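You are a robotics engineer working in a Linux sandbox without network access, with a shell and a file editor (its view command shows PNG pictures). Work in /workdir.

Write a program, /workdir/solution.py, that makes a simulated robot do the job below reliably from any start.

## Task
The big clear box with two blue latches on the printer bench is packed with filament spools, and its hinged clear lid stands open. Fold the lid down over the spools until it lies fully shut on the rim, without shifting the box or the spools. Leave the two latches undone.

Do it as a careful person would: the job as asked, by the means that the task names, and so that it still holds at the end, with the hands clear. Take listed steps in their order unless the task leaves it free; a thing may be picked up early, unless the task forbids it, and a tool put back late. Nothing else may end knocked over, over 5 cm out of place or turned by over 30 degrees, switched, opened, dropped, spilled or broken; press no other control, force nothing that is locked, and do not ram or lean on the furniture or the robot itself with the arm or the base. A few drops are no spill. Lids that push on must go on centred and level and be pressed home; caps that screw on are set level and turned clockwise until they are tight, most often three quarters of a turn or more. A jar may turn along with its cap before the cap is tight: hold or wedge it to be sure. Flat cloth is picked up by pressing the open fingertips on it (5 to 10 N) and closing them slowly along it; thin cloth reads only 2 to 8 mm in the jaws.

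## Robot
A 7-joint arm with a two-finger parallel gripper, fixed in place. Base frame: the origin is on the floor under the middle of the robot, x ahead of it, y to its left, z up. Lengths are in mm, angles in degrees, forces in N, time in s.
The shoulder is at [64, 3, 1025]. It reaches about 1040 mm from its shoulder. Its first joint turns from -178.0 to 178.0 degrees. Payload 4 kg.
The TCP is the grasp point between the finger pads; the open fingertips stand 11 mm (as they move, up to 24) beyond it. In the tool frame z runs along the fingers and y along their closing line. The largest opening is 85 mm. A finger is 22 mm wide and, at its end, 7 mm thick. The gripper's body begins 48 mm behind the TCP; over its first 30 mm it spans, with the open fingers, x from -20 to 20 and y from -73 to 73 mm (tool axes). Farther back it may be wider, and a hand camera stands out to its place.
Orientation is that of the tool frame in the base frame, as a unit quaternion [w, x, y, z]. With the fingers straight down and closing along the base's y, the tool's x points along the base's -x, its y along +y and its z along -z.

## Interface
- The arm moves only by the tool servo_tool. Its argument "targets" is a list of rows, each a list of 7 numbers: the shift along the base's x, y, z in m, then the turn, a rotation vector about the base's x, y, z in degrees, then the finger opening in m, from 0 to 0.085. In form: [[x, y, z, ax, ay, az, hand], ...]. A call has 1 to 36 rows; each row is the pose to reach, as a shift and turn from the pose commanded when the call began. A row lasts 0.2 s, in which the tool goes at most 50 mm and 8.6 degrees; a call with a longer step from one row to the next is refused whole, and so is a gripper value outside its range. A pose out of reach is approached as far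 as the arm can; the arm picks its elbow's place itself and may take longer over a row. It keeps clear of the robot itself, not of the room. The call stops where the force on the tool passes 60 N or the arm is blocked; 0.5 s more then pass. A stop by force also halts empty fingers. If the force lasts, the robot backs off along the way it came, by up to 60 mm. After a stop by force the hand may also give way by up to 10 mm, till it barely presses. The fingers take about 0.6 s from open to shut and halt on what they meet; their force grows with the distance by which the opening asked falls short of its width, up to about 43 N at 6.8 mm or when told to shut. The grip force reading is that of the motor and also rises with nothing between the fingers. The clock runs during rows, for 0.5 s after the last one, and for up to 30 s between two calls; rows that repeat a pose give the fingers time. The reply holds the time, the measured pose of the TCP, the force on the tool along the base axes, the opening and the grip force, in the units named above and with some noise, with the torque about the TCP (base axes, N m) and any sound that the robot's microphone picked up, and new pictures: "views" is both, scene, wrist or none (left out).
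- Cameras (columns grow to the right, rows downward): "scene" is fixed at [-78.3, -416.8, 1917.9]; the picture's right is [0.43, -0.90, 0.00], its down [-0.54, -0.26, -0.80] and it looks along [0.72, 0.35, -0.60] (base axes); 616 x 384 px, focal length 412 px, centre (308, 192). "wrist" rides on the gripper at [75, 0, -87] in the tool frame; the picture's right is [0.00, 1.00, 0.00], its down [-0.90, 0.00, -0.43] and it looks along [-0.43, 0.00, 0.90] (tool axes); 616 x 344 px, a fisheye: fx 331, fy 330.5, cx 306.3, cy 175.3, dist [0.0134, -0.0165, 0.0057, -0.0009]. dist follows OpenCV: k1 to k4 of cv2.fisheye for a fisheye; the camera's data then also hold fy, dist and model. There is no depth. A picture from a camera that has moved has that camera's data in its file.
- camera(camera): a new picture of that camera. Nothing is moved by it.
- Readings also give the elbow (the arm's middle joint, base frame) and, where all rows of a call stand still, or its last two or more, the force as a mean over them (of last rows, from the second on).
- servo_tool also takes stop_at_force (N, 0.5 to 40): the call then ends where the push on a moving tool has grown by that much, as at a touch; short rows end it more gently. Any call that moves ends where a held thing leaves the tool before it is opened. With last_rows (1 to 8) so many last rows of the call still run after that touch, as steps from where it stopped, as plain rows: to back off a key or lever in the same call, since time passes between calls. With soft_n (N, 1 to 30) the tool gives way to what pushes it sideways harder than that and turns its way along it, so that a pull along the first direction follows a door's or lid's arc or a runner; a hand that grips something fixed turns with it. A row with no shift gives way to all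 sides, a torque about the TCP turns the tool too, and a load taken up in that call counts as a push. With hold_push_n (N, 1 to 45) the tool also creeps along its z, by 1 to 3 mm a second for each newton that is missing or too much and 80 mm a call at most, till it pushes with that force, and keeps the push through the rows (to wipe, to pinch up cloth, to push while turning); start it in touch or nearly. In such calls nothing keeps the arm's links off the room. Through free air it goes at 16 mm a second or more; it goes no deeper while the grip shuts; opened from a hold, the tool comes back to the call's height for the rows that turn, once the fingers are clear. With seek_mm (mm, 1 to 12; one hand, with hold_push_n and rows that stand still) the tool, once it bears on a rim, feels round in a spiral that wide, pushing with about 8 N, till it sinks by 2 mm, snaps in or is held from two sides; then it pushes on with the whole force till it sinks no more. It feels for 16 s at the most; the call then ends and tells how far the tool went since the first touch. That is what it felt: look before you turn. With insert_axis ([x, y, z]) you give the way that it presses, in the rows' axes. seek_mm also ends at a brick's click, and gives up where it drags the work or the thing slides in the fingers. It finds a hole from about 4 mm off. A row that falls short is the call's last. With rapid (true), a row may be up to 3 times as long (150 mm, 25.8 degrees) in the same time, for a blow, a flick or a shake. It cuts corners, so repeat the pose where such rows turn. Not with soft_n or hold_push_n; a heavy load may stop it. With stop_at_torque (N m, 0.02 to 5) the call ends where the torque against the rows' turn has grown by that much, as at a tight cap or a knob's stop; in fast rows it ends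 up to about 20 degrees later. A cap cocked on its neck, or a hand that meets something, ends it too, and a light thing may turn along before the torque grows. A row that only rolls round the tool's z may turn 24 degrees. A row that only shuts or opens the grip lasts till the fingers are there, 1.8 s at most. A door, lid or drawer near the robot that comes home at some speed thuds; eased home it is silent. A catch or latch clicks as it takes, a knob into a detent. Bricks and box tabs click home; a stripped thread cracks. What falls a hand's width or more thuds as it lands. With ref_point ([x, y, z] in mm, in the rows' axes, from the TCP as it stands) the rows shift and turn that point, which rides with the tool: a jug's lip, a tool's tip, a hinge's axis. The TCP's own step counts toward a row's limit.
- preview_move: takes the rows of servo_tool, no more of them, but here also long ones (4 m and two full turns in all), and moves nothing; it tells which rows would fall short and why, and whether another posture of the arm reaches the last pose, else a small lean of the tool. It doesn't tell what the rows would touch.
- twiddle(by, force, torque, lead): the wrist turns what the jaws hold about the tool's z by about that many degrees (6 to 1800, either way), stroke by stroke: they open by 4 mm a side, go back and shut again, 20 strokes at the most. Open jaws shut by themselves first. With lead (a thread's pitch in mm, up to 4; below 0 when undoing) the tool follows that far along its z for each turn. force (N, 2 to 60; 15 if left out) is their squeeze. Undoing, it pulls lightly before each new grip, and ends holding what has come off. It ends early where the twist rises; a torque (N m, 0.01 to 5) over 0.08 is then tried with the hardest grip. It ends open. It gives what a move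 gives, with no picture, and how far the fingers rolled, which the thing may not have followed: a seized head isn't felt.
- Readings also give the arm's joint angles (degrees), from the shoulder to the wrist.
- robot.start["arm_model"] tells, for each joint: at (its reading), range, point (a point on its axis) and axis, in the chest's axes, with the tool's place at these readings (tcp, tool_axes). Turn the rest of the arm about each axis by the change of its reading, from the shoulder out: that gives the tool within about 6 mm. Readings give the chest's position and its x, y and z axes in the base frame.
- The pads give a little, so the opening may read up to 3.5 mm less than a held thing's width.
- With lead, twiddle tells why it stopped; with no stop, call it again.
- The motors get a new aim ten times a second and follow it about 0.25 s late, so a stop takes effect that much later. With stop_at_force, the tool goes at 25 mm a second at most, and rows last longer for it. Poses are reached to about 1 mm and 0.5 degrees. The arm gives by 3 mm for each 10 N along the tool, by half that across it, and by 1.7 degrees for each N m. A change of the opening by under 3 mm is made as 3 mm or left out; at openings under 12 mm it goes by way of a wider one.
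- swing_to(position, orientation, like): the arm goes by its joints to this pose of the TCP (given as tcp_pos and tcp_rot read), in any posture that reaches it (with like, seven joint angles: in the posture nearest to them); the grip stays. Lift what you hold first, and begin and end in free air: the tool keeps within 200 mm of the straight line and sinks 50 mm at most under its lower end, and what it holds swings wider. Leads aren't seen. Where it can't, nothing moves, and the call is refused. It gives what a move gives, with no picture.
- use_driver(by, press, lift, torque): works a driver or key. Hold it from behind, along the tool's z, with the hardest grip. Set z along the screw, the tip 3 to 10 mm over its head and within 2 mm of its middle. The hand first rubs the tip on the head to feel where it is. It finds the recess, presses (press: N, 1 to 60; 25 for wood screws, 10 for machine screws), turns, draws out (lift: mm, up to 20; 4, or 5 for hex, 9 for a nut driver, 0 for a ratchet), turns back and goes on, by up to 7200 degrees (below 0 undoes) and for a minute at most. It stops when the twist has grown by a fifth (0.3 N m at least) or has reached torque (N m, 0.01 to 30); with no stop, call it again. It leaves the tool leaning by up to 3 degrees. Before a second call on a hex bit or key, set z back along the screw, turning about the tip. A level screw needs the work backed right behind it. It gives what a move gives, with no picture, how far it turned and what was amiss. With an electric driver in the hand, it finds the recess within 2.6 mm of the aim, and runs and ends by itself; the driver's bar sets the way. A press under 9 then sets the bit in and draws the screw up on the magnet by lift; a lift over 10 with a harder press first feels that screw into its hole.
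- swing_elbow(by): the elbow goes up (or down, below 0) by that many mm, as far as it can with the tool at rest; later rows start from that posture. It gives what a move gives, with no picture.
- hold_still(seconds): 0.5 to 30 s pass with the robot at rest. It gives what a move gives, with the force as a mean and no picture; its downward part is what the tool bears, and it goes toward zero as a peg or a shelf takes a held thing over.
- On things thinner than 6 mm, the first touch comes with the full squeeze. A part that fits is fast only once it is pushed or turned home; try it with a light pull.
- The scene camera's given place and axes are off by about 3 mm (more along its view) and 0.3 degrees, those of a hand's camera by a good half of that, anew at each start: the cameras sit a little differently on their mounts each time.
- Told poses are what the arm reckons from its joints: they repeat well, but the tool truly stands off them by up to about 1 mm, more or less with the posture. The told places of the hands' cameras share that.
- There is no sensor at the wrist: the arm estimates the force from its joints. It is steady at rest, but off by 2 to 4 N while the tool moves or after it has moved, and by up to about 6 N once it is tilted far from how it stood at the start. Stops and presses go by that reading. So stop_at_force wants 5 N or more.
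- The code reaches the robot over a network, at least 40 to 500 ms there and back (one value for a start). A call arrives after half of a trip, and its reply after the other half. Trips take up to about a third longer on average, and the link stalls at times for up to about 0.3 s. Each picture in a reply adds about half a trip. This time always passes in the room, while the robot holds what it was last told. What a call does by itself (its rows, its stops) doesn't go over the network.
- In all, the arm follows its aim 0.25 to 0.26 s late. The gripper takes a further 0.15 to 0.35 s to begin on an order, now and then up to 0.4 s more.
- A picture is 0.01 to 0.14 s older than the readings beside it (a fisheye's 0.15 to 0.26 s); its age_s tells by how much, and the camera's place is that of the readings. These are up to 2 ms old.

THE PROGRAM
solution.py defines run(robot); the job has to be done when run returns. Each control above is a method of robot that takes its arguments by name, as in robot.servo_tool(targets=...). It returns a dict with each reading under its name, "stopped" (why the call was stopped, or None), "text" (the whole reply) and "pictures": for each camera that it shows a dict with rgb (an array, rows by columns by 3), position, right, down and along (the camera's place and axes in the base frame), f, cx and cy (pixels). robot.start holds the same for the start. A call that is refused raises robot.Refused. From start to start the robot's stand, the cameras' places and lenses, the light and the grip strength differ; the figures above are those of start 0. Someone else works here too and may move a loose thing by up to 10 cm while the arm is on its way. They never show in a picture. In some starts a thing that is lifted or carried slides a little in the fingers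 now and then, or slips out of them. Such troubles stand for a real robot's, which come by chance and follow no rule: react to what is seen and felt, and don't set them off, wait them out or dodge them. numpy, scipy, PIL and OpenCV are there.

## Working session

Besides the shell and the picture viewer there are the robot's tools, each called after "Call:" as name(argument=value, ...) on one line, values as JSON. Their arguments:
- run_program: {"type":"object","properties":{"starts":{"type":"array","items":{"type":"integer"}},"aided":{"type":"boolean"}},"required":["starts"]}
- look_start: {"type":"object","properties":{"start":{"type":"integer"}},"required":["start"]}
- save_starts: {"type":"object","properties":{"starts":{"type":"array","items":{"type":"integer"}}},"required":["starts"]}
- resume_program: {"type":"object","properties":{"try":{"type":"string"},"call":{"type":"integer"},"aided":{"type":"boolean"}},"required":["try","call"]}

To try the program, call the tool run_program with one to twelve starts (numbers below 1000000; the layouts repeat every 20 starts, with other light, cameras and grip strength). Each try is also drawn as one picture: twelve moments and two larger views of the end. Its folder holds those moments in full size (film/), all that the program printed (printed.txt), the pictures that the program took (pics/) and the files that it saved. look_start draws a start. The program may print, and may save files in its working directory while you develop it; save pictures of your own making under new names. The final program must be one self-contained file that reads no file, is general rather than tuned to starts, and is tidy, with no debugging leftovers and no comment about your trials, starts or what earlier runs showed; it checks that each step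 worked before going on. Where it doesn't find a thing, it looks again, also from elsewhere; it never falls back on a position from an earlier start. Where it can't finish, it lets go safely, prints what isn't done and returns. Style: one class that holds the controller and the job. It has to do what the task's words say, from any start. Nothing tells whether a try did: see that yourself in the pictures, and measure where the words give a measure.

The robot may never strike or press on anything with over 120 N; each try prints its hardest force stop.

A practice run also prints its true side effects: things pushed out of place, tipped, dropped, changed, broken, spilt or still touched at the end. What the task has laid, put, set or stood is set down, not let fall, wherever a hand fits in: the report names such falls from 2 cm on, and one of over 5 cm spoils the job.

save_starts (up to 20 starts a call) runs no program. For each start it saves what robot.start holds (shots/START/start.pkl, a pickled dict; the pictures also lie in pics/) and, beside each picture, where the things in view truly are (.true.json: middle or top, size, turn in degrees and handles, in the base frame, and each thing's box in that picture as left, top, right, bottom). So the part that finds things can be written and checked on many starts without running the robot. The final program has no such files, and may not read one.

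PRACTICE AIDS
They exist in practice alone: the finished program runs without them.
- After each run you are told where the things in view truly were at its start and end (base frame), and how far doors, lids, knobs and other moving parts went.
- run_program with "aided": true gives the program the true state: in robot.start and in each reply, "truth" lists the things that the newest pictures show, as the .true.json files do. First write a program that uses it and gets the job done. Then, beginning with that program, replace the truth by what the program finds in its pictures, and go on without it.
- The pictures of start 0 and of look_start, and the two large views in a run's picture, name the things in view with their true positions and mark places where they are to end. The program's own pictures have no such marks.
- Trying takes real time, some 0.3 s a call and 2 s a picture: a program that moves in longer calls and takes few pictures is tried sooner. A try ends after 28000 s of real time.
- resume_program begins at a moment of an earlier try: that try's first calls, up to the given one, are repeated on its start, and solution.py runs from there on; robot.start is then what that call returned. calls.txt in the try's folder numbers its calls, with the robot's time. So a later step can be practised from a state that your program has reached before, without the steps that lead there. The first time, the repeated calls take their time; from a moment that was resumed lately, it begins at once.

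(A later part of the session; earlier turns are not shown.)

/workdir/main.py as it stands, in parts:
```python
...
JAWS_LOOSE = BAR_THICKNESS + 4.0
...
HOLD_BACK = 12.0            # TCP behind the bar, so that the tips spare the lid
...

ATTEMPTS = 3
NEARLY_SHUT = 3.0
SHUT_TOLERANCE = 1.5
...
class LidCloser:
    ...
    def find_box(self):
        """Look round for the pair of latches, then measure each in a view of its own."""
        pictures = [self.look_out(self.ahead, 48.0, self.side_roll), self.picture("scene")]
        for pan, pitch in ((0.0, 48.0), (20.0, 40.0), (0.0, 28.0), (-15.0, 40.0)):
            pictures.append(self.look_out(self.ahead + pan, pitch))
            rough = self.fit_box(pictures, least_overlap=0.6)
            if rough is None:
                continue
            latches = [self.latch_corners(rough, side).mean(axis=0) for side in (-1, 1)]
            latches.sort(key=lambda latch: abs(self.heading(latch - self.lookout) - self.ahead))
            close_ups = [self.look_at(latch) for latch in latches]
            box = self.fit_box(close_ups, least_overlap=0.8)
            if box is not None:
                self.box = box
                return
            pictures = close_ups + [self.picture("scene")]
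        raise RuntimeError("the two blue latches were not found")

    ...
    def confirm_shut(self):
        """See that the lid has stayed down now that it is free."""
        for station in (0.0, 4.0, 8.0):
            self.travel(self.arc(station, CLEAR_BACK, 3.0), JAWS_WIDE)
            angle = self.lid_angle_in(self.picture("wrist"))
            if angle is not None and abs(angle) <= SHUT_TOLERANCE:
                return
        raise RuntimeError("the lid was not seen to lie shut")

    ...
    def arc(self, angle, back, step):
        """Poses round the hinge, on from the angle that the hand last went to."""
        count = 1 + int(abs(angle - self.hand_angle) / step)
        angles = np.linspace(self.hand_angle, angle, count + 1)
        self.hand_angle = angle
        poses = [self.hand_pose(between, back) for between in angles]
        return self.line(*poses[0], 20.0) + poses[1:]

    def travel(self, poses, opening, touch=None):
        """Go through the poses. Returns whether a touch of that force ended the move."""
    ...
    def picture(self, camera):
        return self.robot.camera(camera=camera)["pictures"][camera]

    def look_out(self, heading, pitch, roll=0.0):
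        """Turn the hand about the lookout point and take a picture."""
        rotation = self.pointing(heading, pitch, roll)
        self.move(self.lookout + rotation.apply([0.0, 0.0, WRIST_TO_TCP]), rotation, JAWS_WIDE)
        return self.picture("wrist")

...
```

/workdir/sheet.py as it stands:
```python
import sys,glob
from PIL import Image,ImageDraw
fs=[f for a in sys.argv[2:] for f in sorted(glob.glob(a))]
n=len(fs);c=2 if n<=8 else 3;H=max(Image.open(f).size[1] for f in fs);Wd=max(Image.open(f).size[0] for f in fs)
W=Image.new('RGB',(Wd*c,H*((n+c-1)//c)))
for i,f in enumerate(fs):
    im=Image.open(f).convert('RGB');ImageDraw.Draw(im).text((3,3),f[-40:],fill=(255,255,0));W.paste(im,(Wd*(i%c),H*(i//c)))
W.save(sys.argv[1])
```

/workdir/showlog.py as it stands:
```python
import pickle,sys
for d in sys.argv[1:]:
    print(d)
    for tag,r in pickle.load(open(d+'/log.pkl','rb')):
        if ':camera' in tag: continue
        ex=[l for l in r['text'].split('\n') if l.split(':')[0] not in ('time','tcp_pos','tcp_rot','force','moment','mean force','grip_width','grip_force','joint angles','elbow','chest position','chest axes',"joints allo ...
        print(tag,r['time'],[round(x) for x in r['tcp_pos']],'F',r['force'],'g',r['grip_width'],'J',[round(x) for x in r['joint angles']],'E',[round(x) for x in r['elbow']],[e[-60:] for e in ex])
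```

Call:
run_program(starts=[0,1,2,11,12,15])

```text
start 0: the program ran to its end; ended at 71 s after 24 calls; force stops 0; side effects: none; picture: runs/006_start0/film.png
truly, at the start (base frame, mm): clear dry box lid middle [728.0, -235.0, 1279.0], turned to 60.0 degrees (shut 0.0, open 88.0); clear dry box left latch middle [430.0, -45.0, 1087.0], turned to 100.0 degrees (shut 0.0, open 100.0); filament spool middle [660.0, -25.0, 968.0], turned -136.0 degrees; filament spool middle [660.0, -100.0, 968.0], turned -136.0 degrees; clear dry box middle [640.0, -235.0, 990.0], turned -90.0 degrees; filament spool middle [660.0, -215.0, 968.0], turned -136.0 degrees; clear dry box right latch middle [430.0, -425.0, 1087.0], turned to 100.0 degrees (shut 0.0, open 100.0)
truly, at the end (base frame, mm): clear dry box lid middle [639.0, -235.0, 1124.0], turned to -0.0 degrees (shut 0.0, open 88.0); clear dry box left latch middle [430.0, -45.0, 1087.0], turned to 100.0 degrees (shut 0.0, open 100.0); clear dry box right latch middle [430.0, -425.0, 1087.0], turned to 100.0 degrees (shut 0.0, open 100.0)
truly, parts that move: clear dry box lid turns from 0 (shut) to 88 (open) degrees: 60 at the start, -0 to 60.6 on the way, -0 at the end; clear dry box left latch turns from 0 (shut) to 100 (open) degrees: 100 at the start, 100 to 100 on the way, 100 at the end; clear dry box right latch turns from 0 (shut) to 100 (open) degrees: 100 at the start, 100 to 100 on the way, 100 at the end
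box ([821.3, -230.7, 1128.6, 180.2], [0.84, 0.9, 0.84, 0.94, 0.9])
box ([821.5, -234.8, 1127.7, 180.1], [0.97, 0.92, 0.92])
handle [ 0.99 59.77]
handle [ 0.92 -0.62]
Done: the lid lies shut and the hand is clear.
press_home heard: click

start 1: the program ran to its end; ended at 62 s after 24 calls; force stops 0; side effects: none; picture: runs/006_start1/film.png
truly, at the start (base frame, mm): clear dry box lid middle [667.0, -9.0, 1279.0], turned to 60.0 degrees (shut 0.0, open 88.0); clear dry box right latch middle [322.0, 67.0, 1087.0], turned to 100.0 degrees (shut 0.0, open 100.0); clear dry box middle [605.0, 53.0, 990.0], turned -135.0 degrees; filament spool middle [555.0, -25.0, 968.0], turned 179.0 degrees; filament spool middle [633.0, 53.0, 968.0], turned 179.0 degrees; clear dry box left latch middle [590.0, 336.0, 1087.0], turned to 100.0 degrees (shut 0.0, open 100.0); filament spool middle [477.0, -103.0, 968.0], turned 179.0 degrees; filament spool middle [714.0, 134.0, 968.0], turned 179.0 degrees; filament spool middle [767.0, 187.0, 968.0], turned 179.0 degrees; tied cable coil middle [813.0, -162.0, 1208.0], turned -135.0 degrees
truly, at the end (base frame, mm): clear dry box lid middle [604.0, 53.0, 1124.0], turned to -0.0 degrees (shut 0.0, open 88.0); clear dry box right latch middle [322.0, 67.0, 1087.0], turned to 100.0 degrees (shut 0.0, open 100.0); clear dry box left latch middle [590.0, 336.0, 1087.0], turned to 100.0 degrees (shut 0.0, open 100.0)
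truly, parts that move: clear dry box lid turns from 0 (shut) to 88 (open) degrees: 60 at the start, -0 to 60 on the way, -0 at the end; clear dry box right latch turns from 0 (shut) to 100 (open) degrees: 100 at the start, 100 to 100 on the way, 100 at the end; clear dry box left latch turns from 0 (shut) to 100 (open) degrees: 100 at the start, 100 to 100 on the way, 100 at the end
box ([730.9, -71.7, 1130.1, 134.8], [0.95, 0.83, 0.87, 0.83, 0.86])
box ([728.3, -71.7, 1125.1, 134.9], [0.95, 0.95, 0.92])
handle [ 0.98 60.15]
handle [ 0.91 -0.08]
Done: the lid lies shut and the hand is clear.
press_home heard: click

start 2: the program ran to its end; ended at 46 s after 34 calls; force stops 0; side effects: none; picture: runs/006_start2/film.png
truly, at the start (base frame, mm): clear dry box lid middle [716.0, 313.0, 1279.0], turned to 60.0 degrees (shut 0.0, open 88.0); clear dry box right latch middle [640.0, -32.0, 1087.0], turned to 100.0 degrees (shut 0.0, open 100.0); clear dry box left latch middle [371.0, 237.0, 1087.0], turned to 100.0 degrees (shut 0.0, open 100.0); filament spool middle [732.0, 202.0, 968.0], turned -91.0 degrees; clear dry box middle [654.0, 251.0, 990.0], turned -45.0 degrees; filament spool middle [810.0, 124.0, 968.0], turned -91.0 degrees; filament spool middle [654.0, 279.0, 968.0], turned -91.0 degrees
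truly, at the end (base frame, mm): clear dry box lid middle [716.0, 313.0, 1279.0], turned to 60.0 degrees (shut 0.0, open 88.0); clear dry box right latch middle [640.0, -32.0, 1087.0], turned to 100.0 degrees (shut 0.0, open 100.0)
truly, parts that move: clear dry box lid turns from 0 (shut) to 88 (open) degrees: 60 at the start, 60 to 60 on the way, 60 at the end; clear dry box right latch turns from 0 (shut) to 100 (open) degrees: 100 at the start, 100 to 100 on the way, 100 at the end; clear dry box left latch turns from 0 (shut) to 100 (open) degrees: 100 at the start, 100 to 100 on the way, 100 at the end
box None
box None
box None
box None
Step shut_lid failed: the two blue latches were not found
box None
box None
box None
box None
Step shut_lid failed: the two blue latches were not found
box None
box None
box None
box None
Step shut_lid failed: the two blue latches were not found
Not done: the lid could not be shut and confirmed.

start 11: the program ran to its end; ended at 58 s after 34 calls; force stops 0; side effects: none; picture: runs/006_start11/film.png
truly, at the start (base frame, mm): clear dry box lid middle [716.0, 313.0, 1279.0], turned to 60.0 degrees (shut 0.0, open 88.0); clear dry box right latch middle [640.0, -32.0, 1087.0], turned to 100.0 degrees (shut 0.0, open 100.0); filament spool middle [732.0, 202.0, 968.0], turned -91.0 degrees; clear dry box middle [654.0, 251.0, 990.0], turned -45.0 degrees; filament spool middle [810.0, 124.0, 968.0], turned -91.0 degrees; filament spool middle [654.0, 279.0, 968.0], turned -91.0 degrees
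truly, at the end (base frame, mm): clear dry box lid middle [716.0, 313.0, 1279.0], turned to 60.0 degrees (shut 0.0, open 88.0); clear dry box right latch middle [640.0, -32.0, 1087.0], turned to 100.0 degrees (shut 0.0, open 100.0)
truly, parts that move: clear dry box lid turns from 0 (shut) to 88 (open) degrees: 60 at the start, 60 to 60 on the way, 60 at the end; clear dry box right latch turns from 0 (shut) to 100 (open) degrees: 100 at the start, 100 to 100 on the way, 100 at the end; clear dry box left latch turns from 0 (shut) to 100 (open) degrees: 100 at the start, 100 to 100 on the way, 100 at the end
box None
box None
box None
box None
Step shut_lid failed: the two blue latches were not found
box None
box None
box None
box None
Step shut_lid failed: the two blue latches were not found
box None
box None
box None
box None
Step shut_lid failed: the two blue latches were not found
Not done: the lid could not be shut and confirmed.

start 12: the program ran to its end; ended at 65 s after 24 calls; force stops 0; side effects: none; picture: runs/006_start12/film.png
truly, at the start (base frame, mm): clear dry box lid middle [728.0, -235.0, 1279.0], turned to 60.0 degrees (shut 0.0, open 88.0); clear dry box left latch middle [430.0, -45.0, 1087.0], turned to 100.0 degrees (shut 0.0, open 100.0); filament spool middle [660.0, -25.0, 968.0], turned -136.0 degrees; filament spool middle [660.0, -100.0, 968.0], turned -136.0 degrees; clear dry box middle [640.0, -235.0, 990.0], turned -90.0 degrees; filament spool middle [660.0, -215.0, 968.0], turned -136.0 degrees
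truly, at the end (base frame, mm): clear dry box lid middle [639.0, -235.0, 1124.0], turned to -0.0 degrees (shut 0.0, open 88.0); clear dry box left latch middle [430.0, -45.0, 1087.0], turned to 100.0 degrees (shut 0.0, open 100.0); clear dry box right latch middle [430.0, -425.0, 1087.0], turned to 100.0 degrees (shut 0.0, open 100.0)
truly, parts that move: clear dry box lid turns from 0 (shut) to 88 (open) degrees: 60 at the start, -0 to 60.3 on the way, -0 at the end; clear dry box left latch turns from 0 (shut) to 100 (open) degrees: 100 at the start, 100 to 100 on the way, 100 at the end; clear dry box right latch turns from 0 (shut) to 100 (open) degrees: 100 at the start, 100 to 100 on the way, 100 at the end
box ([817.8, -231.3, 1126.9, -179.7], [0.93, 0.9, 0.88, 0.91])
box ([819.5, -235.4, 1129.5, 179.9], [0.97, 0.94, 0.95])
handle [ 0.98 59.47]
handle [ 0.93 -1.23]
Done: the lid lies shut and the hand is clear.
press_home heard: click

start 15: the program ran to its end; ended at 63 s after 24 calls; force stops 0; side effects: none; picture: runs/006_start15/film.png
truly, at the start (base frame, mm): clear dry box lid middle [667.0, -9.0, 1279.0], turned to 60.0 degrees (shut 0.0, open 88.0); clear dry box right latch middle [322.0, 67.0, 1087.0], turned to 100.0 degrees (shut 0.0, open 100.0); clear dry box middle [605.0, 53.0, 990.0], turned -135.0 degrees; filament spool middle [555.0, -25.0, 968.0], turned 179.0 degrees; filament spool middle [633.0, 53.0, 968.0], turned 179.0 degrees; clear dry box left latch middle [590.0, 336.0, 1087.0], turned to 100.0 degrees (shut 0.0, open 100.0); filament spool middle [477.0, -103.0, 968.0], turned 179.0 degrees; filament spool middle [714.0, 134.0, 968.0], turned 179.0 degrees; filament spool middle [767.0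, 187.0, 968.0], turned 179.0 degrees; tied cable coil middle [813.0, -162.0, 1208.0], turned -135.0 degrees
truly, at the end (base frame, mm): clear dry box lid middle [604.0, 53.0, 1124.0], turned to -0.0 degrees (shut 0.0, open 88.0); clear dry box right latch middle [322.0, 67.0, 1087.0], turned to 100.0 degrees (shut 0.0, open 100.0); clear dry box left latch middle [590.0, 336.0, 1087.0], turned to 100.0 degrees (shut 0.0, open 100.0)
truly, parts that move: clear dry box lid turns from 0 (shut) to 88 (open) degrees: 60 at the start, -0 to 60.4 on the way, -0 at the end; clear dry box right latch turns from 0 (shut) to 100 (open) degrees: 100 at the start, 100 to 100 on the way, 100 at the end; clear dry box left latch turns from 0 (shut) to 100 (open) degrees: 100 at the start, 100 to 100 on the way, 100 at the end
box ([732.2, -73.5, 1119.9, 134.9], [0.96, 0.52, 0.95, 0.89])
box ([729.1, -76.0, 1125.4, 134.7], [0.96, 0.94, 0.93])
handle [ 0.97 60.08]
handle [0.93 0.  ]
Done: the lid lies shut and the hand is clear.
press_home heard: click
```

```bash
cd /workdir; python3 showlog.py runs/006_start1 runs/006_start12 | cut -c1-170; python3 showlog.py runs/006_start2 | head -9| cut -c1-170; python3 sheet.py pics/a.jpg $(ls runs/006_start2/pics/*.png | sed -n 3,8p)
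```

```text
runs/006_start1
start 0.0 [484, 108, 1130] F [0.0, 0.0, 0.0] g 85.1 J [-7, 20, -33, 70, 11, 93, 156] E [199, -23, 1421] []
raise_hand 1.8 [484, 108, 1240] F [1.9, 0.0, -0.3] g 85.1 J [-13, 7, -33, 67, 5, 89, 162] E [107, -18, 1443] []
look_out 6.1 [381, 80, 1394] F [3.4, 0.7, -0.5] g 85.1 J [-2, -17, -6, 68, -9, 87, 98] E [-65, 0, 1427] []
look_out 10.0 [381, 80, 1394] F [2.7, 1.1, 1.1] g 85.1 J [-2, -17, -5, 68, -9, 87, 8] E [-64, -2, 1427] []
look_out 11.8 [351, 75, 1370] F [2.2, 0.2, 0.8] g 85.1 J [-2, -17, -6, 68, -8, 94, 8] E [-62, -2, 1427] []
look_out 14.0 [388, 182, 1457] F [2.9, 0.9, -1.1] g 85.1 J [8, -17, -2, 68, -23, 76, 21] E [-60, -23, 1427] []
find_lid_angle 17.3 [546, 74, 1499] F [3.8, 1.0, 0.7] g 85.1 J [-6, -3, -35, 62, 42, 65, -39] E [31, -3, 1445] []
find_lid_angle 21.1 [513, 110, 1477] F [2.6, 0.6, 2.1] g 31.7 J [13, 9, -49, 54, 75, 97, 22] E [120, 6, 1441] []
take_handle 22.7 [525, 97, 1488] F [2.0, 0.8, 0.6] g 31.7 J [12, 10, -48, 51, 75, 96, 25] E [125, 6, 1441] []
take_handle 26.7 [585, 67, 1459] F [2.5, 1.0, 1.4] g 31.7 J [3, 11, -46, 55, 70, 85, 24] E [135, -4, 1439] []
set_jaws 28.9 [584, 67, 1459] F [0.7, 1.1, 1.0] g 9.9 J [3, 11, -46, 56, 70, 85, 24] E [134, -4, 1439] []
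set_jaws 30.9 [585, 67, 1459] F [2.2, 0.9, 0.0] g 13.9 J [3, 11, -46, 55, 70, 85, 25] E [136, -3, 1439] []
lower_lid 47.2 [451, 202, 1149] F [2.9, 0.6, -0.9] g 14.5 J [27, 20, -53, 108, 76, 98, -43] E [187, 55, 1422] []
press_home 51.7 [451, 202, 1129] F [4.7, 1.0, 2.6] g 14.5 J [28, 22, -51, 110, 77, 98, -48] E [198, 66, 1417] ['heard: click', "ose now lies on the row's line, as far alo
set_jaws 53.7 [451, 202, 1129] F [3.8, 1.1, 0.5] g 32.3 J [28, 22, -51, 110, 77, 98, -48] E [199, 66, 1417] []
let_go 56.3 [391, 232, 1157] F [3.5, 0.5, 0.1] g 32.3 J [40, 20, -49, 105, 70, 105, -46] E [172, 84, 1422] []
confirm_shut 57.7 [391, 233, 1158] F [3.3, 0.4, 0.2] g 85.1 J [40, 20, -49, 105, 70, 105, -46] E [172, 85, 1422] []
withdraw 61.5 [437, 178, 1410] F [2.3, 1.1, 1.4] g 32.0 J [34, 7, -40, 68, 74, 105, 5] E [100, 19, 1443] []
runs/006_start12
start 0.0 [373, 17, 1129] F [0.0, 0.0, 0.0] g 85.2 J [128, -49, 54, 93, 42, 114, 114] E [259, -243, 1305] []
raise_hand 1.8 [373, 17, 1239] F [0.6, 1.1, -1.5] g 85.2 J [103, -32, 43, 84, 38, 106, 133] E [114, -211, 1385] []
look_out 5.4 [397, 18, 1394] F [-0.7, 1.8, -2.6] g 85.2 J [70, -22, 24, 68, 35, 95, 63] E [13, -145, 1417] []
look_out 9.4 [396, 19, 1394] F [-0.6, 1.2, -2.4] g 85.2 J [46, -18, 18, 68, 22, 90, -17] E [-26, -97, 1425] []
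look_out 11.3 [363, -29, 1371] F [0.6, 1.2, -2.6] g 85.2 J [41, -18, 16, 68, 26, 98, -26] E [-35, -90, 1425] []
look_out 14.2 [315, -214, 1449] F [0.5, 3.1, -2.8] g 85.2 J [21, -17, 8, 68, 56, 99, -49] E [-49, -47, 1428] []
find_lid_angle 17.6 [581, -222, 1505] F [-0.4, 3.4, -4.6] g 85.2 J [73, -10, 86, 57, 6, 54, 5] E [51, -67, 1440] []
find_lid_angle 21.8 [536, -224, 1482] F [-0.5, 2.0, -2.4] g 32.4 J [73, -26, 59, 61, 34, 64, 89] E [15, -178, 1404] []
take_handle 23.3 [549, -224, 1491] F [-0.8, 2.5, -3.4] g 32.4 J [78, -25, 64, 57, 34, 65, 90] E [33, -174, 1407] []
take_handle 27.3 [615, -234, 1461] F [-1.3, 2.6, -4.2] g 32.4 J [93, -27, 78, 56, 37, 59, 89] E [80, -185, 1402] []
set_jaws 30.3 [616, -234, 1460] F [1.9, 3.1, -5.7] g 10.0 J [93, -27, 78, 56, 37, 59, 89] E [80, -185, 1402] []
set_jaws 33.0 [616, -233, 1461] F [-0.6, 2.2, -3.8] g 14.0 J [93, -27, 78, 56, 37, 59, 89] E [81, -185, 1402] []
lower_lid 49.3 [429, -233, 1153] F [-1.1, 2.6, -6.5] g 14.4 J [38, -44, 58, 130, 53, 13, 76] E [-161, -182, 1333] []
press_home 54.6 [429, -233, 1126] F [-0.6, 3.2, -2.1] g 14.4 J [37, -41, 64, 134, 55, 5, 75] E [-149, -170, 1348] ['heard: click', "ose now lies on the row's line, as far
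set_jaws 56.6 [429, -233, 1126] F [-0.8, 3.2, -3.4] g 32.4 J [37, -41, 64, 134, 55, 5, 75] E [-149, -170, 1348] []
let_go 59.2 [362, -224, 1154] F [1.1, 2.3, -3.6] g 32.4 J [31, -56, 47, 133, 49, 26, 80] E [-233, -182, 1266] []
confirm_shut 60.6 [362, -223, 1164] F [0.4, 2.6, -3.7] g 85.2 J [30, -55, 45, 131, 48, 28, 79] E [-231, -179, 1270] []
withdraw 64.5 [434, -221, 1416] F [-0.8, 2.9, -3.3] g 31.6 J [45, -36, 38, 84, 33, 58, 87] E [-108, -178, 1367] []
runs/006_start2
start 0.0 [489, -100, 1129] F [0.0, 0.0, 0.0] g 85.3 J [-2, 17, 17, 71, -5, 92, -162] E [188, -10, 1426] []
raise_hand 1.8 [489, -100, 1239] F [-0.3, -1.5, -1.3] g 85.3 J [1, 6, 17, 68, -3, 89, -165] E [104, -5, 1443] []
look_out 5.2 [384, -77, 1395] F [0.4, -1.0, -0.7] g 85.3 J [13, -18, 12, 68, 12, 88, -99] E [-63, -34, 1426] []
look_out 9.2 [385, -77, 1394] F [-0.3, -2.0, -0.1] g 85.3 J [36, -20, 19, 68, 25, 91, -18] E [-51, -87, 1421] []
look_out 11.4 [416, 0, 1425] F [0.2, -2.1, -2.0] g 85.3 J [46, -21, 22, 68, 19, 82, -8] E [-41, -113, 1417] []
look_out 13.7 [450, -91, 1480] F [0.6, -2.4, -0.4] g 85.3 J [36, -20, 20, 68, 31, 72, -19] E [-50, -88, 1421] []
look_out 16.1 [392, -142, 1425] F [1.5, -1.8, 1.0] g 85.3 J [28, -19, 17, 68, 33, 86, -26] E [-57, -69, 1423] []
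look_out 20.2 [385, -76, 1394] F [1.4, -2.1, -1.5] g 85.3 J [13, -18, 12, 68, 12, 87, -99] E [-62, -35, 1426] []
```

View /workdir/pics/a.jpg

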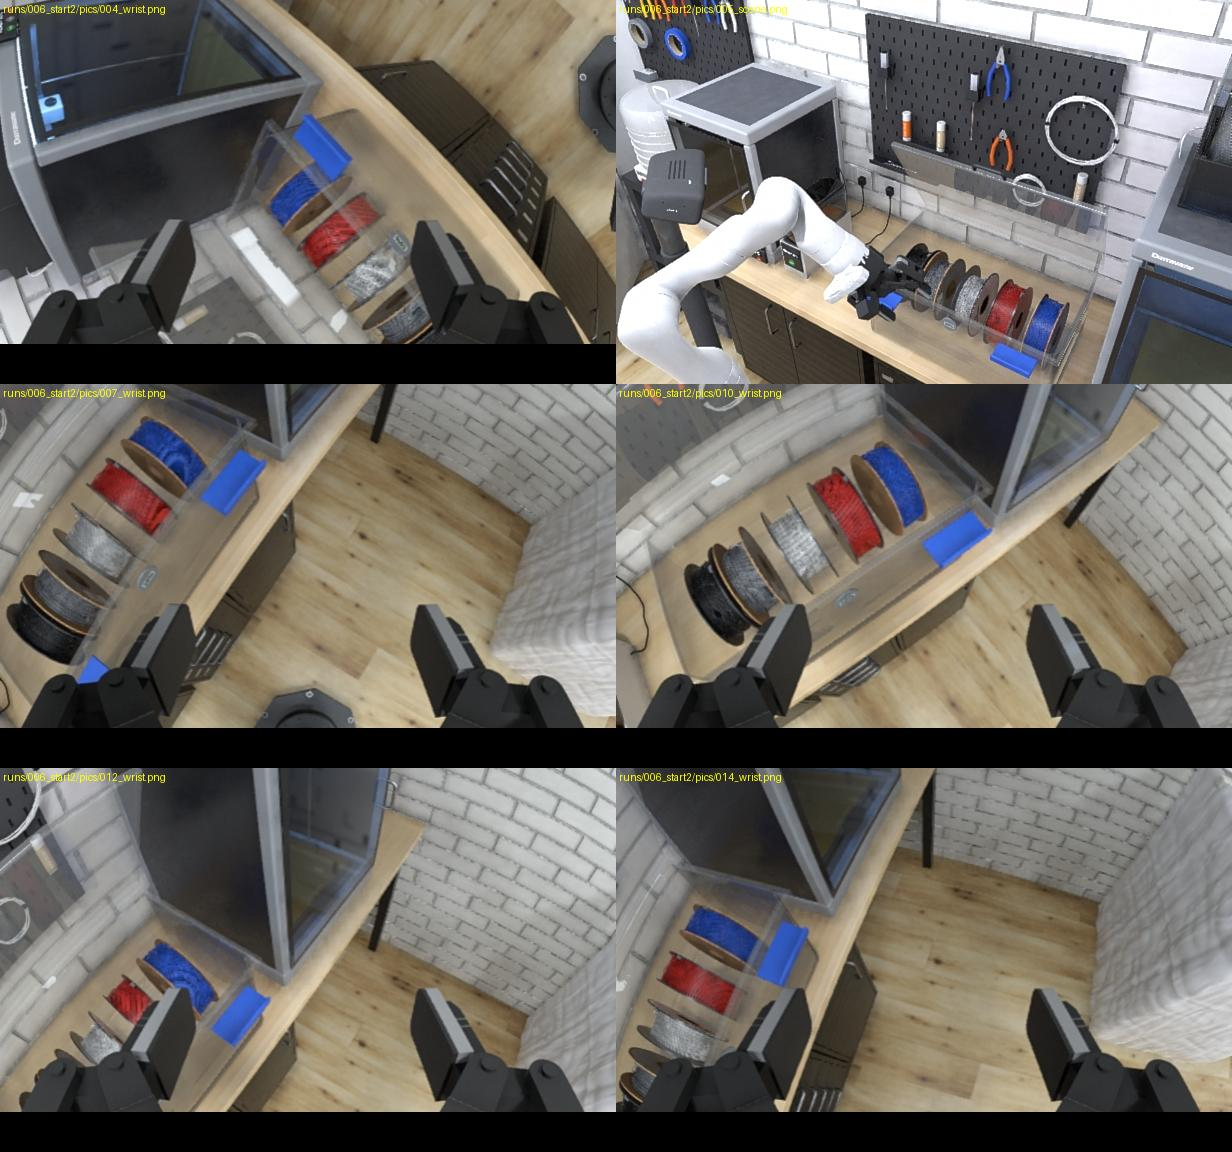

